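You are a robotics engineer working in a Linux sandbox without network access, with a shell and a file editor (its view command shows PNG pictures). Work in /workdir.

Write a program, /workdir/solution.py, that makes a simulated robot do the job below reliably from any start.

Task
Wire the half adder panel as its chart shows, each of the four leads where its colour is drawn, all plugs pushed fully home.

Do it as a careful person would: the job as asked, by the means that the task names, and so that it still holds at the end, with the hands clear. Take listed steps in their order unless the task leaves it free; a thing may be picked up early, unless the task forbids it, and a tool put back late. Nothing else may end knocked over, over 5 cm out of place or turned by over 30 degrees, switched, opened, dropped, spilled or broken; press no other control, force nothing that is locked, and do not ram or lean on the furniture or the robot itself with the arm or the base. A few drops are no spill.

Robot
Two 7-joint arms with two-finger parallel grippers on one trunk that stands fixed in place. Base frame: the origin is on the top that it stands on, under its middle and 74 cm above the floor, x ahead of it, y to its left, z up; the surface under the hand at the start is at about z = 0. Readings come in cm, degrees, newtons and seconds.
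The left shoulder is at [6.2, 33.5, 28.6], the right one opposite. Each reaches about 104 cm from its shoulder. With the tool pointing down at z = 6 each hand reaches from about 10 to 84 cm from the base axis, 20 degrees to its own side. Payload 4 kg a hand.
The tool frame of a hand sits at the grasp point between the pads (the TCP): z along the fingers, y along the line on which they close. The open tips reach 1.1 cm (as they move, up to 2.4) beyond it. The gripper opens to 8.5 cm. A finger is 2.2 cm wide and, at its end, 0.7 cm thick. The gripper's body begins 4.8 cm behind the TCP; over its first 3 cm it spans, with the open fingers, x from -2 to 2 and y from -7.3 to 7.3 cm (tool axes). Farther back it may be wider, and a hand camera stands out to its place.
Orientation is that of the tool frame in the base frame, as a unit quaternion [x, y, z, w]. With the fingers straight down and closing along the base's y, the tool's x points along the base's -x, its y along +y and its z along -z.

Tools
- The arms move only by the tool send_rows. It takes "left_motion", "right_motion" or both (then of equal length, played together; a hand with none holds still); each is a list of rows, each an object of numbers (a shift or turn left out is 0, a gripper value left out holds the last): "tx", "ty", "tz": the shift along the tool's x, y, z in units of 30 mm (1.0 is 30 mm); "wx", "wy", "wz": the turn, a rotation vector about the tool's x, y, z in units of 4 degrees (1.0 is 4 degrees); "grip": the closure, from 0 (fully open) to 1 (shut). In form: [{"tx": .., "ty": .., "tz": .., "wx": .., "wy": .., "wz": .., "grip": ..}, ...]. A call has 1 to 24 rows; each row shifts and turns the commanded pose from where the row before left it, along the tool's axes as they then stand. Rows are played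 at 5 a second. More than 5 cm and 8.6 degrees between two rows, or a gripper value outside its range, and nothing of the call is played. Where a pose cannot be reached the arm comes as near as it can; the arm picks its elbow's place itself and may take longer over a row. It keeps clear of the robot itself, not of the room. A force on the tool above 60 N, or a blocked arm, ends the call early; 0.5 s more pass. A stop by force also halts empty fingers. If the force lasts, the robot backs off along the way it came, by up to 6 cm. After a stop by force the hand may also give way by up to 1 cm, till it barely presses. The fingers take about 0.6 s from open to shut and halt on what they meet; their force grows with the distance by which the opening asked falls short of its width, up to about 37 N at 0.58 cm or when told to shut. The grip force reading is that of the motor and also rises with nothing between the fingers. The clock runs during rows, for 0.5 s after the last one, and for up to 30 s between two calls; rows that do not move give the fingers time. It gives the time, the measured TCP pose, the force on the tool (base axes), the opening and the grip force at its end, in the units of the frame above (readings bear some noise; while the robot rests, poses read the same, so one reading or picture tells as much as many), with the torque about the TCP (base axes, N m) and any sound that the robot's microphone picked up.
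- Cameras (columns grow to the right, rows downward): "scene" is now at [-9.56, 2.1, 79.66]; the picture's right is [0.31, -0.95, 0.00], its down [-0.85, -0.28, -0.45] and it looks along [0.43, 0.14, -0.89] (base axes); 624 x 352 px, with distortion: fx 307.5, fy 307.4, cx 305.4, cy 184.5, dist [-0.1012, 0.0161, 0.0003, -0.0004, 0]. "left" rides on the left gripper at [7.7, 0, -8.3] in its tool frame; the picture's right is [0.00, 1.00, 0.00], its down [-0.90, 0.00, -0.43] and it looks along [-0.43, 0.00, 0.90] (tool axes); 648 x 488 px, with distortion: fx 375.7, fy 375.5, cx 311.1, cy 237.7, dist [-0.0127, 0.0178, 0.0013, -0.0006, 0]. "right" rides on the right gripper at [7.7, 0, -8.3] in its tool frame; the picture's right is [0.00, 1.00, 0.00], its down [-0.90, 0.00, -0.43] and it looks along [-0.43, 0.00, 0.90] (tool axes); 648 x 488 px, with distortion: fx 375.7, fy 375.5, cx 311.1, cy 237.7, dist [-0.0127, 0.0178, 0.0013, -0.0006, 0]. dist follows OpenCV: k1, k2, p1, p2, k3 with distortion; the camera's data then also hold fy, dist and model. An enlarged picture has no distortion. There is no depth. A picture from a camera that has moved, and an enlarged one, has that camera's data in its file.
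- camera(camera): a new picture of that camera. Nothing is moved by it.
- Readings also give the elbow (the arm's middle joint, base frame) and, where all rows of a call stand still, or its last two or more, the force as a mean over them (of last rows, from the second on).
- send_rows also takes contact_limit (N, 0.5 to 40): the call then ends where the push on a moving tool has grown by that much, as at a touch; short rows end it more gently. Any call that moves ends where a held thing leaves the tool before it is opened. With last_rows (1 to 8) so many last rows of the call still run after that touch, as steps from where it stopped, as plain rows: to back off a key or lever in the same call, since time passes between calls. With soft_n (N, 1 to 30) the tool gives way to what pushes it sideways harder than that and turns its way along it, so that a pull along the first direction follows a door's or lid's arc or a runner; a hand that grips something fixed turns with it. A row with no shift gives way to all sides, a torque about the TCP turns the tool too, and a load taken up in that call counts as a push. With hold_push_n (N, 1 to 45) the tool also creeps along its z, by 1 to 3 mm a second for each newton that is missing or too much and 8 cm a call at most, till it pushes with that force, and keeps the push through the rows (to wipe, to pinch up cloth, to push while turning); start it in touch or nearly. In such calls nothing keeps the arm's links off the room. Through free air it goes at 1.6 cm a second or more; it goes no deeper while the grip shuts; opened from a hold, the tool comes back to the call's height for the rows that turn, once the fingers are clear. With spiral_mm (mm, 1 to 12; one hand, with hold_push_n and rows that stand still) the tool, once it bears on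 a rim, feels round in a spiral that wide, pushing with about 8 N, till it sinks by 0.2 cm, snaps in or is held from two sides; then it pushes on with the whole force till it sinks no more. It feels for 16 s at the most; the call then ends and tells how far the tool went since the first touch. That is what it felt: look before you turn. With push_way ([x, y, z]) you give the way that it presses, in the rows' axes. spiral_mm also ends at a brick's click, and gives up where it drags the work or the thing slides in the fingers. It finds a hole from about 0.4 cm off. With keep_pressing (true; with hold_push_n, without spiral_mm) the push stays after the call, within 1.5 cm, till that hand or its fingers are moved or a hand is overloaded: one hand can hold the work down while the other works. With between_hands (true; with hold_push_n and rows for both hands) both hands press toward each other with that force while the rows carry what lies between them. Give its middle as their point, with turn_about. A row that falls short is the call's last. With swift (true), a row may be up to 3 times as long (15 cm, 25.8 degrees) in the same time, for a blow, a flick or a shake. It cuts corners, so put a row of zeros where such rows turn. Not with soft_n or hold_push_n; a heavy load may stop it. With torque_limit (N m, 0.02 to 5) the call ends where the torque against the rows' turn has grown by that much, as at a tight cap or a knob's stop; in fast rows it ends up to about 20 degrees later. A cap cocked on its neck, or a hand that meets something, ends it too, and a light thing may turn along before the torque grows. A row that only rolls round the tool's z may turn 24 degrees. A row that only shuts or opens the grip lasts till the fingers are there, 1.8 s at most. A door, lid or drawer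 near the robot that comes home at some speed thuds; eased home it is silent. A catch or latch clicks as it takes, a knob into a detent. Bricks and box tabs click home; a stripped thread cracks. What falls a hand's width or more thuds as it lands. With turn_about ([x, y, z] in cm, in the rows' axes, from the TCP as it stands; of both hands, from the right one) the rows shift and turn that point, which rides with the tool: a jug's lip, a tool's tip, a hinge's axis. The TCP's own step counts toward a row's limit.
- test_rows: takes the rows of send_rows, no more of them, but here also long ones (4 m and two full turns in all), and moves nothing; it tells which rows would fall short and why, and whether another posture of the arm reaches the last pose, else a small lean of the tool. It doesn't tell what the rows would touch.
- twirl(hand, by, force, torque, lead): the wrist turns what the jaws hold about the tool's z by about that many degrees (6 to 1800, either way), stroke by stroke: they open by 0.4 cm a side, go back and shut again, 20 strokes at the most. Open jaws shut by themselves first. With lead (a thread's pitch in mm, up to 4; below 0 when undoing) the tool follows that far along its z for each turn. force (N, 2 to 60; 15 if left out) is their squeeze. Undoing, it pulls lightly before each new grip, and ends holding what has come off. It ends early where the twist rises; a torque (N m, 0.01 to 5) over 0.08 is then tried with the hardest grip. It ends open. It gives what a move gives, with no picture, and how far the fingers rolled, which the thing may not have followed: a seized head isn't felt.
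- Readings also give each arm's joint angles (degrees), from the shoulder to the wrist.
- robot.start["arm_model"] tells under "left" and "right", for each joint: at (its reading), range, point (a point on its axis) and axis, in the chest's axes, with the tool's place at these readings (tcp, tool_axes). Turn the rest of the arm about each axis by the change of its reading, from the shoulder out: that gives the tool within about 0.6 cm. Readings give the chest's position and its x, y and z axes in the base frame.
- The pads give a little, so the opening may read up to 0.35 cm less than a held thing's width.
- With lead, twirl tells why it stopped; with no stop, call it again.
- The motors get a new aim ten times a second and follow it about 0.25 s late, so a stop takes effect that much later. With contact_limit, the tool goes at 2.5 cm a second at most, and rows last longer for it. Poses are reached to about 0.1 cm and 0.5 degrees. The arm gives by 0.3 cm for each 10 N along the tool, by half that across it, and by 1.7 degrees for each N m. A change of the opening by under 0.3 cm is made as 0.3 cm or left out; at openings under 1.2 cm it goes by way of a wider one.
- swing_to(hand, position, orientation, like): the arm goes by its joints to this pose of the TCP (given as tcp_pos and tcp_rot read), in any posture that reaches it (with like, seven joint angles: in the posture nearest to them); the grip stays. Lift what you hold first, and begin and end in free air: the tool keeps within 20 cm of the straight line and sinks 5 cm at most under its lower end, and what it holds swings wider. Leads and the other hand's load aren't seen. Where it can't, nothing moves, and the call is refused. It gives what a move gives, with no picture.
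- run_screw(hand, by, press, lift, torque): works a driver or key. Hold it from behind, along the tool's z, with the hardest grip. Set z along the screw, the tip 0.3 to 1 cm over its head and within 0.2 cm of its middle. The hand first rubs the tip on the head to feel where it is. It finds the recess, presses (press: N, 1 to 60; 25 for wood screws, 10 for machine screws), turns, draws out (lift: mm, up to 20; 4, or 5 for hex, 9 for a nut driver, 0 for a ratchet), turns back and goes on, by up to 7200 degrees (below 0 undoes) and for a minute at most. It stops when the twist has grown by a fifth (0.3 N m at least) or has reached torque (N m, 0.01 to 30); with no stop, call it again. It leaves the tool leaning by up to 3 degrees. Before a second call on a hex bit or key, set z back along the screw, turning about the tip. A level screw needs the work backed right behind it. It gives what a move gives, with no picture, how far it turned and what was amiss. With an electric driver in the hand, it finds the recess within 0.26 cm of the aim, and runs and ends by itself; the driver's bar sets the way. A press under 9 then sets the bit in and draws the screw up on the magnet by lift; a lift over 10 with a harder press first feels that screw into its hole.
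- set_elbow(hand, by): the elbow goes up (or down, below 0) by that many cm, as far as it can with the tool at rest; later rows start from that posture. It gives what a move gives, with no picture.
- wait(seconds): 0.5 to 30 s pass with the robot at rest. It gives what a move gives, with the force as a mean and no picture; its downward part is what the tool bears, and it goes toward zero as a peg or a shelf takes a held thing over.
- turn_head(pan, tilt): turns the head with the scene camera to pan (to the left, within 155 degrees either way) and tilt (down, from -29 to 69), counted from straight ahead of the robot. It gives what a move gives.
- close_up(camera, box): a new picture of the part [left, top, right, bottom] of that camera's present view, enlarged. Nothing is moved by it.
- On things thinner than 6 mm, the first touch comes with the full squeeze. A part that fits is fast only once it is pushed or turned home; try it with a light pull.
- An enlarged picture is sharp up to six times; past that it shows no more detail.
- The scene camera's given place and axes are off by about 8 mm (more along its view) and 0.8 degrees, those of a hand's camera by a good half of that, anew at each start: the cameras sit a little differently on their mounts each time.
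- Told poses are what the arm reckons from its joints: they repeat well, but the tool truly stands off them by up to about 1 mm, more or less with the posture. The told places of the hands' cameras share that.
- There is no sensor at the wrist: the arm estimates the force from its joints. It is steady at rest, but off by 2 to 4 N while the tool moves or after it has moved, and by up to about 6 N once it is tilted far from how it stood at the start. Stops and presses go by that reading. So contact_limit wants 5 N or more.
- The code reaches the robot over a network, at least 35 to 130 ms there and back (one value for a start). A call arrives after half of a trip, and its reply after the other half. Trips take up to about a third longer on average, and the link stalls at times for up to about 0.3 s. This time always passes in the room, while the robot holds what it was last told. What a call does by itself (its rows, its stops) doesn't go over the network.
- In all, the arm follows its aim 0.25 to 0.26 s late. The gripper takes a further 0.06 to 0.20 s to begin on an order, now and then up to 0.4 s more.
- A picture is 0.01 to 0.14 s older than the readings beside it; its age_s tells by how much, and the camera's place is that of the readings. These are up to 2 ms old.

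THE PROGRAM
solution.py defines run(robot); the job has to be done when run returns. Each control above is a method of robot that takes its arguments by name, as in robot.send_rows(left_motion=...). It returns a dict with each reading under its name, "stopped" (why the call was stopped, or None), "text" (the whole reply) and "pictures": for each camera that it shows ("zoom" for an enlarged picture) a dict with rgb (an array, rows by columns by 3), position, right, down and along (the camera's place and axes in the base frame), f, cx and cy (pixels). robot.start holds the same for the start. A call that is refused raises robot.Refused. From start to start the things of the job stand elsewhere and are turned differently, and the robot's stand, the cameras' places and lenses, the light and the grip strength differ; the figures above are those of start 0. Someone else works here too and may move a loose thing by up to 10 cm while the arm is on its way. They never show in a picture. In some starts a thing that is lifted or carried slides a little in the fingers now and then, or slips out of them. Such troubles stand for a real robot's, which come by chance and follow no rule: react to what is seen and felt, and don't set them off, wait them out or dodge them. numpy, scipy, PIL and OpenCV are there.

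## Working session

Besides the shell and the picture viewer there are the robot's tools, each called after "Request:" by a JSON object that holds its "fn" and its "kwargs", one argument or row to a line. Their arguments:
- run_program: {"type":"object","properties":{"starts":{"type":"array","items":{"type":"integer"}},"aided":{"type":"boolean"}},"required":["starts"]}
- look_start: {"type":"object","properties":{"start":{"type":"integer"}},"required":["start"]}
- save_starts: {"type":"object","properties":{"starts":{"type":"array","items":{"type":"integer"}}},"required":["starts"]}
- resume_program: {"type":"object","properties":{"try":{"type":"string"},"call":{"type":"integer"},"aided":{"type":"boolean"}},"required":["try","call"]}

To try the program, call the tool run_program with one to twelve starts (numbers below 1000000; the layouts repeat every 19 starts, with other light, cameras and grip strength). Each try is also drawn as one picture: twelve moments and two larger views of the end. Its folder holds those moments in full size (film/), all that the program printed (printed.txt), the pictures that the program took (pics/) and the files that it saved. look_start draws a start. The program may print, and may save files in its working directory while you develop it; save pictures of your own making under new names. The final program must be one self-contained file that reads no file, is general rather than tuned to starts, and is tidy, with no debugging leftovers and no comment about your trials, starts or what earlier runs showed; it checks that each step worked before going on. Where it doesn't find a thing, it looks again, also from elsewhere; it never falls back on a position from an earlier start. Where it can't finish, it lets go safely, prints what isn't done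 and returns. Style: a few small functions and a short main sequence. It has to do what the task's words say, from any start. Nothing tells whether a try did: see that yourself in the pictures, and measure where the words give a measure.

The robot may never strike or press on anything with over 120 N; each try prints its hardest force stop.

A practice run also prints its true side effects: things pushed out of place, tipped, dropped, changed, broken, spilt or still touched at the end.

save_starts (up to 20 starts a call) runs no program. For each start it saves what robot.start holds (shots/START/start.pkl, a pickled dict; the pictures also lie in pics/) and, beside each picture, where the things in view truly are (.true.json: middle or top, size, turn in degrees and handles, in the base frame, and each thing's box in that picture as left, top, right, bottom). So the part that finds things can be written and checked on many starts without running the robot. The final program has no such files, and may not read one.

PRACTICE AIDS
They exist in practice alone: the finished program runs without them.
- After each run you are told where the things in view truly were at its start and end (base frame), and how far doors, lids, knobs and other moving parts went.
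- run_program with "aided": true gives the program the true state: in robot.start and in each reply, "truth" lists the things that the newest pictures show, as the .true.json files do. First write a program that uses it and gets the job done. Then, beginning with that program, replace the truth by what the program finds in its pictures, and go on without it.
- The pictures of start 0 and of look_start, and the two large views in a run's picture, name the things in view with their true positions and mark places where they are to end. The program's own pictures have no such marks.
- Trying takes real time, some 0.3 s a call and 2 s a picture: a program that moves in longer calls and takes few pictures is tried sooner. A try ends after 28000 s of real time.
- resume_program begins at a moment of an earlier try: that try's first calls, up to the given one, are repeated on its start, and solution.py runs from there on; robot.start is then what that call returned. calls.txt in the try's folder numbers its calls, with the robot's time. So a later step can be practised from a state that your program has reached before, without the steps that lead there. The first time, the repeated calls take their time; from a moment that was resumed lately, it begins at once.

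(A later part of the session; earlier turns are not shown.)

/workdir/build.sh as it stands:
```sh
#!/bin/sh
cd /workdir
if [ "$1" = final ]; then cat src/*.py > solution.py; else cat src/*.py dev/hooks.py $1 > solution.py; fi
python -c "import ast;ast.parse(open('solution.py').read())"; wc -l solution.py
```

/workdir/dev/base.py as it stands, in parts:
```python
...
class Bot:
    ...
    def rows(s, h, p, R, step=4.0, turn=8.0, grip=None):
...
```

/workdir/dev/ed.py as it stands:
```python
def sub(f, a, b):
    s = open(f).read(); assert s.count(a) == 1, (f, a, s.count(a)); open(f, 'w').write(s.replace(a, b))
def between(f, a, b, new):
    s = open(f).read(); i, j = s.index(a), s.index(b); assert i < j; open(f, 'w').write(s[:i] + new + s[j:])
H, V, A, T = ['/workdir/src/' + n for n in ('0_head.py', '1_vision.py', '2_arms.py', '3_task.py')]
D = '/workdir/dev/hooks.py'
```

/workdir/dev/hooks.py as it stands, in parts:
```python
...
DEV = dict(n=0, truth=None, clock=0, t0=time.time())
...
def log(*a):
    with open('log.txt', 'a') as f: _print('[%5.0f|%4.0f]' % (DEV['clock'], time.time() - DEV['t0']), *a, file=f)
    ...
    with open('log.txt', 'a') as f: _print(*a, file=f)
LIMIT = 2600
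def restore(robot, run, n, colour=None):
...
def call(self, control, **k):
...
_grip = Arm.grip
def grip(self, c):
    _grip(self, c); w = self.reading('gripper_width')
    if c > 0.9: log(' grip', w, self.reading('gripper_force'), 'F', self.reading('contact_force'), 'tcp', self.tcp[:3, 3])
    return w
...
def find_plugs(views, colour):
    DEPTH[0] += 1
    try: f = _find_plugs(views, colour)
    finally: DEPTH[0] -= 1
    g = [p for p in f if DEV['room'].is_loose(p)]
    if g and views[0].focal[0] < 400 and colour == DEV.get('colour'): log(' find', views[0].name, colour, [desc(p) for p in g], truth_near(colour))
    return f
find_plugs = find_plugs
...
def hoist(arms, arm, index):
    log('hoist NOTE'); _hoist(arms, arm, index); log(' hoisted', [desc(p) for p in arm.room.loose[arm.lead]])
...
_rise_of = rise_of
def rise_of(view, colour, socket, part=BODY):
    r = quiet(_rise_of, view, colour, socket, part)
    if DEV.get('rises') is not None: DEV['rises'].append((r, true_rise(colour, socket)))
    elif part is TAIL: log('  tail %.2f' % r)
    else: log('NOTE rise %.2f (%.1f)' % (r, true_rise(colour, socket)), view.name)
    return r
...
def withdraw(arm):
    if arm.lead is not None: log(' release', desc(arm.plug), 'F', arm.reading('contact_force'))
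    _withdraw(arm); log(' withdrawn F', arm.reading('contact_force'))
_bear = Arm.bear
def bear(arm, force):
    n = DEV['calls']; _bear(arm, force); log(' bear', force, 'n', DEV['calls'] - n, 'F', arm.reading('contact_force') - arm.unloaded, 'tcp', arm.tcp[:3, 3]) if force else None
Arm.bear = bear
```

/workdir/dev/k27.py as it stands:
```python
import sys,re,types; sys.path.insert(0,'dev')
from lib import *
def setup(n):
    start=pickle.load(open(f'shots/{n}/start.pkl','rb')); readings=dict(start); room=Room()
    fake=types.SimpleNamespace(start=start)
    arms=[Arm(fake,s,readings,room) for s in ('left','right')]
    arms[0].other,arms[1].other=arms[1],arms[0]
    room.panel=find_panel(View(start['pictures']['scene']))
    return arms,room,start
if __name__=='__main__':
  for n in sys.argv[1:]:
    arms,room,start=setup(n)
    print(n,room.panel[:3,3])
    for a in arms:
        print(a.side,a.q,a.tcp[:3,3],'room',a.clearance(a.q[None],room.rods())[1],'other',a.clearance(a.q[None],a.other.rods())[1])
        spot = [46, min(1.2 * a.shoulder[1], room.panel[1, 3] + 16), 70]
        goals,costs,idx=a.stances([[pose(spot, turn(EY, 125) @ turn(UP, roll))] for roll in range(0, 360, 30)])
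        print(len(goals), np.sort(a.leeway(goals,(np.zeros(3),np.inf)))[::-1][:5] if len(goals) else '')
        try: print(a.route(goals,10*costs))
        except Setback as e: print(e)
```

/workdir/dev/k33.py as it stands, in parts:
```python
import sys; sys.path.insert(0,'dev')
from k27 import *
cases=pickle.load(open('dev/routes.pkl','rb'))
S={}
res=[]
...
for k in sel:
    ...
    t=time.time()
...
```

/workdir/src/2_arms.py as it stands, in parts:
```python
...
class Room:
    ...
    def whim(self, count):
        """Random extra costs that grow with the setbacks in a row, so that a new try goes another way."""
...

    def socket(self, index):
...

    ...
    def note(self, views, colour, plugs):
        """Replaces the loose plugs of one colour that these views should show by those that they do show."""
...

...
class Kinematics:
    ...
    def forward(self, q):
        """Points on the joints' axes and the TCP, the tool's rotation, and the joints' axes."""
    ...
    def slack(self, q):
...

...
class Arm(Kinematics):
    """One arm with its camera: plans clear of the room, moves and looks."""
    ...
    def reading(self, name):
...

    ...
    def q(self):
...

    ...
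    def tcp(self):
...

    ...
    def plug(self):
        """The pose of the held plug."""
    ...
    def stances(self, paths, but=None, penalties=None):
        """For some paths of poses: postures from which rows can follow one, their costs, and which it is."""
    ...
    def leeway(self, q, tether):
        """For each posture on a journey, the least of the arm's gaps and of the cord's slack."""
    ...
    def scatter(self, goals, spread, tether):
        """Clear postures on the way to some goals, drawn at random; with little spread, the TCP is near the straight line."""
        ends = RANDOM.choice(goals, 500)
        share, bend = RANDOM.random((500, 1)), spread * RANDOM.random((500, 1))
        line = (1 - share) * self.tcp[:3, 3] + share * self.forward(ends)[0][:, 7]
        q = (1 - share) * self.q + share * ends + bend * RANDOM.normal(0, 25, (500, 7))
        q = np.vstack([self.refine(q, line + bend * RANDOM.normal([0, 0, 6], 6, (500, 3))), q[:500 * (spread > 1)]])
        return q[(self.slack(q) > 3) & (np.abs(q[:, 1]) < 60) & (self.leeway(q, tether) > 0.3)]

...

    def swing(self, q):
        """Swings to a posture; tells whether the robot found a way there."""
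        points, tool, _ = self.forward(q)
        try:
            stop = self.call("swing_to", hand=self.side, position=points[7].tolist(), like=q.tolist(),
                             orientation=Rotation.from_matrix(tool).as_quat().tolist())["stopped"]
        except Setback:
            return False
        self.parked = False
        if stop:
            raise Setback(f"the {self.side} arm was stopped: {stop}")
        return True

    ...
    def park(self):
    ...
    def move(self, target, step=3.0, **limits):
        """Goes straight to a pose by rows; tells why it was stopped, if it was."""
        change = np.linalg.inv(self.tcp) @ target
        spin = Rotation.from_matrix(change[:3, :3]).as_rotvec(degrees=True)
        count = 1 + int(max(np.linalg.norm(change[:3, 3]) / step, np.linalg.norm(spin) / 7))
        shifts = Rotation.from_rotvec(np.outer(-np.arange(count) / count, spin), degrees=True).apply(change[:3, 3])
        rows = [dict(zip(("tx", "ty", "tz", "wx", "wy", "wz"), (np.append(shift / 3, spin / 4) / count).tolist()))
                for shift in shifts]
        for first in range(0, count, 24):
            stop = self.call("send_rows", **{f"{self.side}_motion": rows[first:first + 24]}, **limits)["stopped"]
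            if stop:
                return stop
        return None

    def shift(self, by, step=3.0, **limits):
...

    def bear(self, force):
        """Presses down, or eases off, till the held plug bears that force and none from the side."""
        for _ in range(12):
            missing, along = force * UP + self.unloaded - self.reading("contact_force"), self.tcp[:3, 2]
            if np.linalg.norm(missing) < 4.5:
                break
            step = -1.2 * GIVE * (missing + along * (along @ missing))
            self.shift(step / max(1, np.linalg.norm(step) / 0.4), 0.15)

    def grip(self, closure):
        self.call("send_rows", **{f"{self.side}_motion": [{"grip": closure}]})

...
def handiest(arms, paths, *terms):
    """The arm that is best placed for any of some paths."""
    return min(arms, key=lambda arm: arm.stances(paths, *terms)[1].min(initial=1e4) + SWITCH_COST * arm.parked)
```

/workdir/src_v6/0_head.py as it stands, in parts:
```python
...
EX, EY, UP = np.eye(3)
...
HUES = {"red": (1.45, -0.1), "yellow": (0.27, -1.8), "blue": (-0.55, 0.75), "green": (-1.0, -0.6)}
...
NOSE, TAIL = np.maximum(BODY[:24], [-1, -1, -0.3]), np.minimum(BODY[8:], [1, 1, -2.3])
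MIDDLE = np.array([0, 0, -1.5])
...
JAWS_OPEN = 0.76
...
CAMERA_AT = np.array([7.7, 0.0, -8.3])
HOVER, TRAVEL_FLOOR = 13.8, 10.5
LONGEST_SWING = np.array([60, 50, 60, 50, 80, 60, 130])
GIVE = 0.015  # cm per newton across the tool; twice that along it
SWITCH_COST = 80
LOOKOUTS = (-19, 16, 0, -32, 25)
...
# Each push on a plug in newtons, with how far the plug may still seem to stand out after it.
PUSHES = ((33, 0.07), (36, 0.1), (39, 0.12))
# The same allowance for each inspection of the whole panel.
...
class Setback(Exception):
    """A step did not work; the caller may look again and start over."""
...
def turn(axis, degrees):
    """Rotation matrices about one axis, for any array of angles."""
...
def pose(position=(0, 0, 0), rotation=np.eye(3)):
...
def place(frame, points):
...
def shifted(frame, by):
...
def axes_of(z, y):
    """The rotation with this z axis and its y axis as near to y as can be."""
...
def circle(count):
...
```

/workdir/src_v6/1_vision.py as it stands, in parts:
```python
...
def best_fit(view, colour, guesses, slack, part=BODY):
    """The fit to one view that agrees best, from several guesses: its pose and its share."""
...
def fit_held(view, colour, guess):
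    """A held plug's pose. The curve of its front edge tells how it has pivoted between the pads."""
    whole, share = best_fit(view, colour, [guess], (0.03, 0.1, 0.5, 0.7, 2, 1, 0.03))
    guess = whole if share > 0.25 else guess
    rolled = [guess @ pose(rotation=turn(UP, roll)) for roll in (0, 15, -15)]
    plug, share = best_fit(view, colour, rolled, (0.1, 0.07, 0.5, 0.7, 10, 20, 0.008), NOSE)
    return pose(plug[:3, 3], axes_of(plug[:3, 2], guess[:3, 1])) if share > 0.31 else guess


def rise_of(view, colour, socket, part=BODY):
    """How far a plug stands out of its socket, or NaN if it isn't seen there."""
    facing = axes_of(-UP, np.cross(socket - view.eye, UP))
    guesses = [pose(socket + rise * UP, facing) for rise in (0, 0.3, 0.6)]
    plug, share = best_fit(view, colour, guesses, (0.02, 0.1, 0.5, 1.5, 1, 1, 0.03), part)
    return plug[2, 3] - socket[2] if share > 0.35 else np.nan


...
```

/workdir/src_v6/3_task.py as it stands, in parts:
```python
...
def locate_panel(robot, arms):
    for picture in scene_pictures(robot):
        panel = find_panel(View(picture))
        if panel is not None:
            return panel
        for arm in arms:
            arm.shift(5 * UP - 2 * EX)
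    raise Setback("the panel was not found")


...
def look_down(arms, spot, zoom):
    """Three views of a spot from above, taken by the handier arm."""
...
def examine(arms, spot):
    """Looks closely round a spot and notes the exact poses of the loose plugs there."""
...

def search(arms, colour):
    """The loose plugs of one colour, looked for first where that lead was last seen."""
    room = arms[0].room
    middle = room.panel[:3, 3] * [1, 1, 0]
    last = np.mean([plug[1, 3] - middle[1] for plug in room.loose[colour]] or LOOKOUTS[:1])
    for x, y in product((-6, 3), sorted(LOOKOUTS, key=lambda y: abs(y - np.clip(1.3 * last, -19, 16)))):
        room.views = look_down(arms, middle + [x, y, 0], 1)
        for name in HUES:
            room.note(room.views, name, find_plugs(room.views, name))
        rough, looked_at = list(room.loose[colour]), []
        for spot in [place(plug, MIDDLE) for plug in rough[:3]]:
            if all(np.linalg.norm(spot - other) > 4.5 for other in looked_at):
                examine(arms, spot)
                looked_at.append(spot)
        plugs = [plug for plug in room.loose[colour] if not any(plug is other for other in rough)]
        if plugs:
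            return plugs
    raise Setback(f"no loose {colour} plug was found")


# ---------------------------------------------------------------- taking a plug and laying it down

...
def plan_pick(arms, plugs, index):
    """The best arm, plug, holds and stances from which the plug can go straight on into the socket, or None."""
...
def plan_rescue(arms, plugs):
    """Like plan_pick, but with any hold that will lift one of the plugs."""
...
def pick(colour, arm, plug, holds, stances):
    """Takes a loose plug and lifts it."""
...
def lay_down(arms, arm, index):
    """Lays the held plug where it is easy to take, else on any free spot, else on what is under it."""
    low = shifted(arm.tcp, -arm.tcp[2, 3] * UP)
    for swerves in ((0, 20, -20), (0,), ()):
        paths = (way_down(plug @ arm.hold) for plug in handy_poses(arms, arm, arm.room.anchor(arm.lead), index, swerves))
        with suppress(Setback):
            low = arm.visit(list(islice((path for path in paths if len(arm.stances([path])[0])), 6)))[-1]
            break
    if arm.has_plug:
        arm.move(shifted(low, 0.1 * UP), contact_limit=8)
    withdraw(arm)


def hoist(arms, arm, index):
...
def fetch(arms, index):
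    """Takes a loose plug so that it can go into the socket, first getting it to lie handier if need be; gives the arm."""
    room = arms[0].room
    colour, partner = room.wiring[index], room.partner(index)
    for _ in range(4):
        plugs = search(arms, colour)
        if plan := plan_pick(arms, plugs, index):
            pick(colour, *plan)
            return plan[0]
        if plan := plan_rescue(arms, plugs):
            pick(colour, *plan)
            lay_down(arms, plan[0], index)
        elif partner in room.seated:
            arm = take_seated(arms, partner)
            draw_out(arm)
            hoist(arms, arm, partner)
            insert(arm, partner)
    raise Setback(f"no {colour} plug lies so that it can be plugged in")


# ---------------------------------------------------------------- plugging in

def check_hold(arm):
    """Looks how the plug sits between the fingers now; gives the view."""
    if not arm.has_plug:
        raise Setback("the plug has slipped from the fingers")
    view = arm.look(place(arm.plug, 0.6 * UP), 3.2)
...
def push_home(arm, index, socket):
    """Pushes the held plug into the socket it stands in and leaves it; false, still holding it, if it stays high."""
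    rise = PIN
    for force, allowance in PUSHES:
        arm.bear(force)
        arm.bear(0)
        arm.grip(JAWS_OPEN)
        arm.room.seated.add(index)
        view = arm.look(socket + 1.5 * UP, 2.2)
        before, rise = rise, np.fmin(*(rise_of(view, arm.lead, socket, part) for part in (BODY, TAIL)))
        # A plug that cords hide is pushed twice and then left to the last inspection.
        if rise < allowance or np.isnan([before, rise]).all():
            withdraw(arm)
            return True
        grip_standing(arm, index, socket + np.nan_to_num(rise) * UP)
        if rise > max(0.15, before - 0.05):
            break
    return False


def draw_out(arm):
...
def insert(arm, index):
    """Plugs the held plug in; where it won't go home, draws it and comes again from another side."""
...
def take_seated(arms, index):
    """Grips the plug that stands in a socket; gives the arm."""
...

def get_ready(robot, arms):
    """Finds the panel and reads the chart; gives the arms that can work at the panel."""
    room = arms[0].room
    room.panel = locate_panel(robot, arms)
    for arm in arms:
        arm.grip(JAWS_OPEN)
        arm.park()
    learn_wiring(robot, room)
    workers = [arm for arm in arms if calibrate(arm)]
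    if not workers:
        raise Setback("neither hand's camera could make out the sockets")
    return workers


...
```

```bash
cd /workdir; awk '/======== yellow 1/{f=1} f{print} /hoisted/{exit}' runs/023_start37/log.txt | grep -v travel | cut -c1-210 | head -90
```

```text
[  319| 483] plug_in ======== yellow 1 cpu 46
[  333| 495]   TEXT right hand out of reach, approached as far as the arm can: row 4 (row 4: joint 4 at its end (1 is at the shoulder); short by 2.8 cm and 0.0 degrees) None
[  334| 502]  find v045 yellow ['c=[30.29 46.13  0.6 ] yaw=-83.7 tilt=90.2', 'c=[29.73 50.11  0.6 ] yaw=-83.1 tilt=88.7']  TRUE [29.8, 50.2, 0.6] -84.0 90; [30.2, 46.3, 0.6] -84.0 90
[  346| 518]  fit ['v048', 'v049', 'v050'] [0.89 0.88 0.83] c=[29.79 50.1   0.49] yaw=-84.6 tilt=86.6 d [-0.17 -0.12 -0.19] [ 2.2 -3.4]  TRUE [29.8, 50.2, 0.6] -84.0 90
[  346| 518]  fit ['v048', 'v049', 'v050'] [0.89 0.9  0.84] c=[30.22 46.1   0.56] yaw=-84.1 tilt=86.9 d [-0.09  0.13 -0.24] [-4.1 -3.1]  TRUE [30.2, 46.3, 0.6] -84.0 90
[  346| 521]  plan_pick -> None
[  346| 524]  plan_rescue -> ('left', 'c=[29.81 50.05  0.67] yaw=-84.6 tilt=86.6')
[  359| 530] NOTE refused swing_to was refused: it found no way there; nothing moved [ -24.  -13.    0.   68.  -20.   74. -160.] [  -3.   22.   25.  113.   -5.   58. -155.]
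[  375| 545]  fit ['v051', 'v052'] [0.89 0.89] c=[29.92 50.08  0.65] yaw=-84.0 tilt=87.1 d [-0.02  0.01 -0.12] [0.6 0.5]  TRUE [29.8, 50.2, 0.6] -84.0 90
[  380| 549]  fit ['v051', 'v052', 'v053'] [0.9  0.85 0.8 ] c=[29.9  50.1   0.59] yaw=-83.7 tilt=90.0 d [-0.02  0.01 -0.01] [0.3 0. ]  TRUE [29.8, 50.2, 0.6] -84.0 90
[  384| 553]  grip 1.25 35.8 F [0.8 0.4 1.6] tcp [30.79 50.18  2.77]
[  389| 562] lay_down 
[  427| 639]  release c=[30.12  8.78  0.78] yaw=-29.7 tilt=90.0 F [-0.7  0.9  1.2]
[  434| 646]  withdrawn F [-1.   0.3 -1.1]
[  444| 659]  find v054 yellow ['c=[40.6  40.09  0.6 ] yaw=166.8 tilt=90.2']  TRUE [30.4, 8.8, 0.6] 161.0 90; [40.5, 40.1, 0.6] -12.0 90
[  456| 674]  fit ['v057', 'v058', 'v059'] [0.88 0.89 0.87] c=[40.64 40.04  0.61] yaw=168.3 tilt=91.0 d [ 0.03  0.04 -0.06] [0.2 1. ]  TRUE [40.5, 40.1, 0.6] -12.0 90
[  456| 679]  plan_pick -> None
[  456| 681]  plan_rescue -> None
[  472| 698]  find v060 yellow ['c=[40.59 40.11  0.58] yaw=168.1 tilt=89.9']  TRUE [30.4, 8.8, 0.6] 161.0 90; [40.5, 40.1, 0.6] -12.0 90
[  484| 713]  fit ['v063', 'v064', 'v065'] [0.89 0.86 0.82] c=[40.64 40.04  0.52] yaw=167.8 tilt=87.6 d [-0.12  0.07 -0.15] [ 0.7 -2.3]  TRUE [40.5, 40.1, 0.6] -12.0 90
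[  484| 716]  plan_pick -> None
[  484| 720]  plan_rescue -> None
[  499| 740]  find v066 yellow ['c=[40.56 40.13  0.62] yaw=168.5 tilt=89.6']  TRUE [30.4, 8.8, 0.6] 161.0 90; [40.5, 40.1, 0.6] -12.0 90
[  511| 758]  fit ['v069', 'v070', 'v071'] [0.89 0.88 0.84] c=[40.65 40.04  0.52] yaw=167.8 tilt=87.3 d [-0.14 -0.14  0.11] [ 2.4 -2.7]  TRUE [40.5, 40.1, 0.6] -12.0 90
[  511| 764]  plan_pick -> None
[  511| 767]  plan_rescue -> None
A lower: no yellow plug lies so that it can be plugged in
[  519| 772]  withdrawn F [ 0.4  0.  -0.7]
[  519| 772] plug_in ======== yellow 1 cpu 121
[  528| 786]  find v072 yellow ['c=[40.53 40.04  0.58] yaw=169.0 tilt=89.8']  TRUE [30.4, 8.8, 0.6] 161.0 90; [40.5, 40.1, 0.6] -12.0 90
[  541| 806]  fit ['v075', 'v076', 'v077'] [0.91 0.88 0.68] c=[40.59 40.03  0.55] yaw=168.7 tilt=91.5 d [-0.02 -0.06 -0.04] [-0.4  1.4]  TRUE [40.5, 40.1, 0.6] -12.0 90
[  541| 814]  plan_pick -> None
[  541| 819]  plan_rescue -> None
[  557| 836]  find v078 yellow ['c=[40.63 39.98  0.61] yaw=169.1 tilt=90.3']  TRUE [30.4, 8.8, 0.6] 161.0 90; [40.5, 40.1, 0.6] -12.0 90
[  569| 851]  fit ['v081', 'v082', 'v083'] [0.9  0.89 0.71] c=[40.62 40.04  0.59] yaw=167.9 tilt=88.0 d [-0.04  0.   -0.13] [ 0.8 -1.9]  TRUE [40.5, 40.1, 0.6] -12.0 90
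[  569| 856]  plan_pick -> None
[  569| 860]  plan_rescue -> None
[  586| 879]  find v084 yellow ['c=[40.71 40.13  0.58] yaw=168.3 tilt=89.6']  TRUE [30.4, 8.8, 0.6] 161.0 90; [40.5, 40.1, 0.6] -12.0 90
[  599| 893]  fit ['v087', 'v088', 'v089'] [0.9  0.9  0.64] c=[40.66 40.    0.53] yaw=168.3 tilt=89.4 d [-0.08 -0.07 -0.14] [ 2.8 -0.6]  TRUE [40.5, 40.1, 0.6] -12.0 90
[  599| 896]  plan_pick -> None
[  599| 898]  plan_rescue -> None
[  614| 914]  find v090 yellow ['c=[40.69 40.03  0.6 ] yaw=168.3 tilt=89.8']  TRUE [30.4, 8.8, 0.6] 161.0 90; [40.5, 40.1, 0.6] -12.0 90
[  626| 930]  fit ['v093', 'v094', 'v095'] [0.87 0.91 0.82] c=[40.68 40.04  0.62] yaw=168.0 tilt=88.7 d [-0.01 -0.14 -0.17] [-0.  -1.3]  TRUE [40.5, 40.1, 0.6] -12.0 90
[  626| 933]  plan_pick -> None
[  626| 935]  plan_rescue -> None
A lower: no yellow plug lies so that it can be plugged in
[  632| 939]  withdrawn F [ 0.9  1.5 -0.4]
[  632| 939] plug_in ======== yellow 1 cpu 169
[  642| 953]  find v096 yellow ['c=[40.63 40.    0.6 ] yaw=170.8 tilt=89.9']  TRUE [30.4, 8.8, 0.6] 161.0 90; [40.5, 40.1, 0.6] -12.0 90
[  655| 972]  fit ['v099', 'v100', 'v101'] [0.88 0.9  0.88] c=[40.65 40.02  0.71] yaw=168.3 tilt=89.9 d [ 0.11 -0.12  0.03] [ 0.1 -0.1]  TRUE [40.5, 40.1, 0.6] -12.0 90
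[  655| 981]  plan_pick -> None
[  655| 984]  plan_rescue -> None
[  674|1005]  find v102 yellow ['c=[40.7  40.02  0.62] yaw=168.3 tilt=90.1']  TRUE [30.4, 8.8, 0.6] 161.0 90; [40.5, 40.1, 0.6] -12.0 90
[  687|1022]  fit ['v105', 'v106', 'v107'] [0.87 0.89 0.84] c=[40.73 40.    0.7 ] yaw=168.2 tilt=90.0 d [ 0.1  -0.21  0.12] [4.9 0. ]  TRUE [40.5, 40.1, 0.6] -12.0 90
[  687|1025]  plan_pick -> None
[  687|1028]  plan_rescue -> None
[  703|1042]  find v108 yellow ['c=[40.74 40.1   0.59] yaw=169.5 tilt=89.9']  TRUE [30.4, 8.8, 0.6] 161.0 90; [40.5, 40.1, 0.6] -12.0 90
[  717|1057]  fit ['v111', 'v112', 'v113'] [0.9  0.86 0.66] c=[40.65 39.98  0.81] yaw=168.2 tilt=89.0 d [ 0.19 -0.11 -0.19] [ 2.1 -1. ]  TRUE [40.5, 40.1, 0.6] -12.0 90
[  717|1062]  plan_pick -> None
[  717|1066]  plan_rescue -> None
[  733|1083]  find v114 yellow ['c=[40.71 40.06  0.57] yaw=168.8 tilt=89.8']  TRUE [30.4, 8.8, 0.6] 161.0 90; [40.5, 40.1, 0.6] -12.0 90
[  747|1100]  fit ['v117', 'v118', 'v119'] [0.9  0.87 0.78] c=[40.67 39.99  0.75] yaw=168.3 tilt=90.5 d [ 0.15 -0.02 -0.07] [1.9 0.6]  TRUE [40.5, 40.1, 0.6] -12.0 90
[  747|1103]  plan_pick -> None
[  747|1105]  plan_rescue -> None
A lower: no yellow plug lies so that it can be plugged in
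[  754|1110]  withdrawn F [-0.8  1.2 -0.3]
[  754|1110] plug_in ======== yellow 1 cpu 219
[  764|1123]  find v120 yellow ['c=[40.65 40.08  0.63] yaw=169.7 tilt=90.2', 'c=[30.91  9.11  0.37] yaw=-10.0 tilt=76.6']  TRUE [30.4, 8.8, 0.6] 161.0 90; [40.5, 40.1, 0.6] -12.0 90
[  779|1144]  fit ['v123', 'v124', 'v125'] [0.87 0.9  0.8 ] c=[40.72 39.99  0.75] yaw=168.2 tilt=89.9 d [ 0.15 -0.1  -0.12] [ 2.7 -0.1]  TRUE [40.5, 40.1, 0.6] -12.0 90
[  793|1161]  fit ['v126', 'v127', 'v128'] [0.86 0.87 0.87] c=[30.48  8.69  0.8 ] yaw=-20.8 tilt=87.6 d [ 0.15 -0.06 -0.12] [ 3.9 -2.4]  TRUE [30.4, 8.8, 0.6] 161.0 90
[  793|1164]  plan_pick -> ('left', 'c=[30.44  8.66  0.61] yaw=-20.8 tilt=90.0')
[  812|1177]  fit ['v129', 'v130'] [0.79 0.9 ] c=[30.43  8.7   0.71] yaw=-20.5 tilt=89.8 d [ 0.1   0.01 -0.03] [ 0.3 -0.2]  TRUE [30.4, 8.8, 0.6] 161.0 90
[  817|1182]  fit ['v129', 'v130', 'v131'] [0.8  0.86 0.87] c=[30.45  8.7   0.68] yaw=-20.4 tilt=89.7 d [ 0.06 -0.01 -0.02] [ 0.1 -0.3]  TRUE [30.4, 8.8, 0.6] 161.0 90
[  821|1184]  grip 1.25 36.1 F [1.1 2.1 2.2] tcp [31.08 10.51  2.5 ]
[  826|1196]  plan_pick -> None
[  826|1196] hoist NOTE
[  857|1261] NOTE refused swing_to was refused: it found no way there; nothing moved [ -5.  22.  -6. 134. 124. -47. -23.] [ 19.  17. -33. 135. 103.  12. -40.]
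[  859|1265] NOTE refused swing_to was refused: it found no way there; nothing moved [  1.  13. -19. 137. 120. -28. -32.] [  6.  22. -36. 137.  83.  20. -66.]
[  863|1272] NOTE refused swing_to was refused: it found no way there; nothing moved [  9.  -7. -12. 141.  87.   8. -24.] [ 32. -10.  10. 122.  12.  63.  27.]
[  877|1296]  hoisted ['c=[26.53 48.74  0.6 ] yaw=-180.0 tilt=90.0']
```

```bash
cd /workdir; cat > dev/e42.py <<'EOF'
import sys; sys.path.insert(0,'dev')
from ed import *
sub(A, '''        return q[(self.slack(q) > 3) & (np.abs(q[:, 1]) < 60) & (self.leeway(q, tether) > 0.3)]''',
 '''        return q[(self.slack(q) > 3) & (self.forward(q)[0][:, 3, 0] > ELBOW_BACK) & (self.leeway(q, tether) > 0.3)]''')
sub(A, '''"""Clear postures on the way to some goals, drawn at random; with little spread, the TCP is near the straight line."""''',
 '''"""Random clear postures on the way to some goals; with little spread, the TCP keeps near the straight line."""''')
sub(H, "HOVER, TRAVEL_FLOOR = 13.8, 10.5\n", "HOVER, TRAVEL_FLOOR, ELBOW_BACK = 13.8, 10.5, -22.0\n")
sub(H, "GIVE = 0.015  # cm per newton across the tool; twice that along it\n", "GIVE = 0.018  # cm per newton\n")
sub(H, "PUSHES = ((33, 0.07), (36, 0.1), (39, 0.12))", "PUSHES = ((26, 0.07), (31, 0.1), (36, 0.12))")
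between(A, "    def bear(self", "    def grip(self", '''    def press(self, force):
        """Presses straight down with a force; circling a little keeps the held pin from binding."""
        spiral = np.tile(circle(8), (3, 1)) * np.linspace(0, 0.45, 24)[:, None]
        steps = (np.roll(spiral, -1, 0) - spiral) @ self.tcp[:3, :3] / 3
        self.rows([dict(zip(("tx", "ty", "tz"), step.tolist())) for step in steps],
                  hold_push_n=force + self.unloaded[2], push_way=(-self.tcp[2, :3]).tolist())

    def ease(self):
        """Gives way till the held plug bears no load."""
        for _ in range(10):
            load = self.reading("contact_force") - self.unloaded
            if np.linalg.norm(load) < 4.5:
                break
            self.shift(GIVE * load, 0.15)

''')
sub(A, '''        self.call("send_rows", **{f"{self.side}_motion": [{"grip": closure}]})''', '''        self.rows([{"grip": closure}])''')
sub(A, '''            stop = self.call("send_rows", **{f"{self.side}_motion": rows[first:first + 24]}, **limits)["stopped"]
            if stop:
''', '''            if stop := self.rows(rows[first:first + 24], **limits):
''')
sub(A, '''    def swing(self, q):''', '''    def rows(self, rows, **options):
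        return self.call("send_rows", **{f"{self.side}_motion": rows}, **options)["stopped"]

    def swing(self, q):''')
sub(A, '''    return min(arms, key=lambda arm: arm.stances(paths, *terms)[1].min(initial=1e4) + SWITCH_COST * arm.parked)''',
'''    return min(arms, key=lambda arm: arm.stances(paths, *terms)[1].min(initial=1e4) + SWITCH_COST * arm.parked
               + arm.room.whim(1))''')
sub(T, '''        arm.bear(force)
        arm.bear(0)
''', '''        arm.press(0.65 * force)
        arm.press(force)
        arm.ease()
''')
between(V, "    rolled = [guess @ pose(rotation=turn(UP, roll))", "def rise_of", '''    rolled = [guess @ pose(rotation=turn(UP, roll)) for roll in (0, 15, -15)]
    (_, unmoved), (plug, share) = (best_fit(view, colour, rolled, (0.1, 0.07, 0.5, 0.7, pivot, 20, 0.008), NOSE)
                                   for pivot in (0.5, 10))
    convincing = share > np.clip(unmoved + 0.055, 0.22, 0.31)
    return pose(plug[:3, 3], axes_of(plug[:3, 2], guess[:3, 1])) if convincing else guess


''')
sub(V, "    return plug[2, 3] - socket[2] if share > 0.35 else np.nan", "    rise = plug[2, 3] - socket[2]\n    return rise if share > 0.35 and rise > -0.3 else np.nan")
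between(T, "def search(arms", "# ---------------------------------------------------------------- taking a plug", '''def search(arms, colour):
    """The loose plugs of one colour as seen from one lookout after another, first where that lead was last seen."""
    room = arms[0].room
    middle = room.panel[:3, 3] * [1, 1, 0]
    last = next((plug[1, 3] - middle[1] for plug in room.loose[colour]), LOOKOUTS[0])
    for x, y in product((-6, 3), sorted(LOOKOUTS, key=lambda y: abs(y - np.clip(1.3 * last, -19, 16)))):
        room.views = look_down(arms, middle + [x, y, 0], 1)
        for name in HUES:
            room.note(room.views, name, find_plugs(room.views, name))
        rough, looked_at = list(room.loose[colour]), []
        for spot in [place(plug, MIDDLE) for plug in rough[:3]]:
            if all(np.linalg.norm(spot - other) > 4.5 for other in looked_at):
                examine(arms, spot)
                looked_at.append(spot)
        if plugs := [plug for plug in room.loose[colour] if not any(plug is other for other in rough)]:
            yield plugs


''')
sub(T, '''        arm.move(shifted(low, 0.1 * UP), contact_limit=8)
    withdraw(arm)
''', '''        arm.move(shifted(low, 0.1 * UP), contact_limit=8)
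        arm.room.loose[arm.lead].insert(0, arm.plug)
    withdraw(arm)
''')
between(T, "    for _ in range(4):\n        plugs = search", "# ---------------------------------------------------------------- plugging in", '''    for _ in range(4):
        rescue = None
        for plugs in search(arms, colour):
            if plan := plan_pick(arms, plugs, index):
                pick(colour, *plan)
                return plan[0]
            if (rescue := plan_rescue(arms, plugs)) or partner in room.seated:
                break
        if rescue:
            pick(colour, *rescue)
            lay_down(arms, rescue[0], index)
        elif partner in room.seated:
            arm = take_seated(arms, partner)
            draw_out(arm)
            hoist(arms, arm, partner)
            insert(arm, partner)
        else:
            break
    raise Setback(f"no {colour} plug was found that can be plugged in")


''')
sub(T, '''    for arm in arms:
        arm.grip(JAWS_OPEN)
        arm.park()
''', '''    for arm in arms:
        arm.grip(JAWS_OPEN)
    park_both(arms)
''')
sub(T, '''        for arm in arms:
            arm.park()
    except''', '''        park_both(arms)
    except''')
sub(T, '''def get_ready(''', '''def park_both(arms):
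    """Takes both hands up and away; one may have to wait till the other has gone."""
    for arm in 2 * arms:
        with suppress(Setback):
            arm.park()


def get_ready(''')
between(D, "_bear = Arm.bear", "Arm.bear = bear", '''_press = Arm.press
def press(arm, force):
    _press(arm, force); log(' press', round(force), 'F', arm.reading('contact_force') - arm.unloaded, 'tcp', arm.tcp[:3, 3])
_ease = Arm.ease
def ease(arm):
    n = DEV['calls']; _ease(arm); log(' eased n', DEV['calls'] - n, 'F', arm.reading('contact_force') - arm.unloaded, 'tcp', arm.tcp[:3, 3])
''')
sub(D, "Arm.bear = bear", "Arm.press, Arm.ease = press, ease")
sub(D, "LIMIT = 2600", "LIMIT = 4000")
EOF
python dev/e42.py && ./build.sh && python dev/k33.py 54,55,56,57,58,59,60,61,62,63,64,65,66,5,21,14; grep -n "search" dev/hooks.py
```

```text
1543 solution.py
(54, 17, (4, 283, -15), 0.1) (55, 17, (4, 191, -13), 0.1) (56, 17, (4, 284, -15), 0.1) (57, 17, (4, 194, -13), 0.1) (58, 17, (4, 197, -13), 0.1) (59, 17, (3, 182, -7), 0.1) (60, 17, (3, 255, -2), 0.1) (61, 17, (3, 174, -4), 0.1) (62, 17, (4, 296, -22), 0.1) (63, 17, (3, 177, -6), 0.1) (64, 32, (3, 175, -3), 2.6) (65, 32, (3, 169, -3), 2.5) (66, 32, (3, 175, -3), 2.9) (5, 32, (6, 335, -21), 0.1) (21, 13, (5, 312, -17), 0.1) (14, 17, (2, 164, -17), 1.4) 
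fails 0 of 16 time 10.6
```

```bash
cd /workdir; rm -rf src_v7; cp -r src src_v7; python -m pyflakes solution.py 2>/dev/null | head
```

```text
(no output)
```

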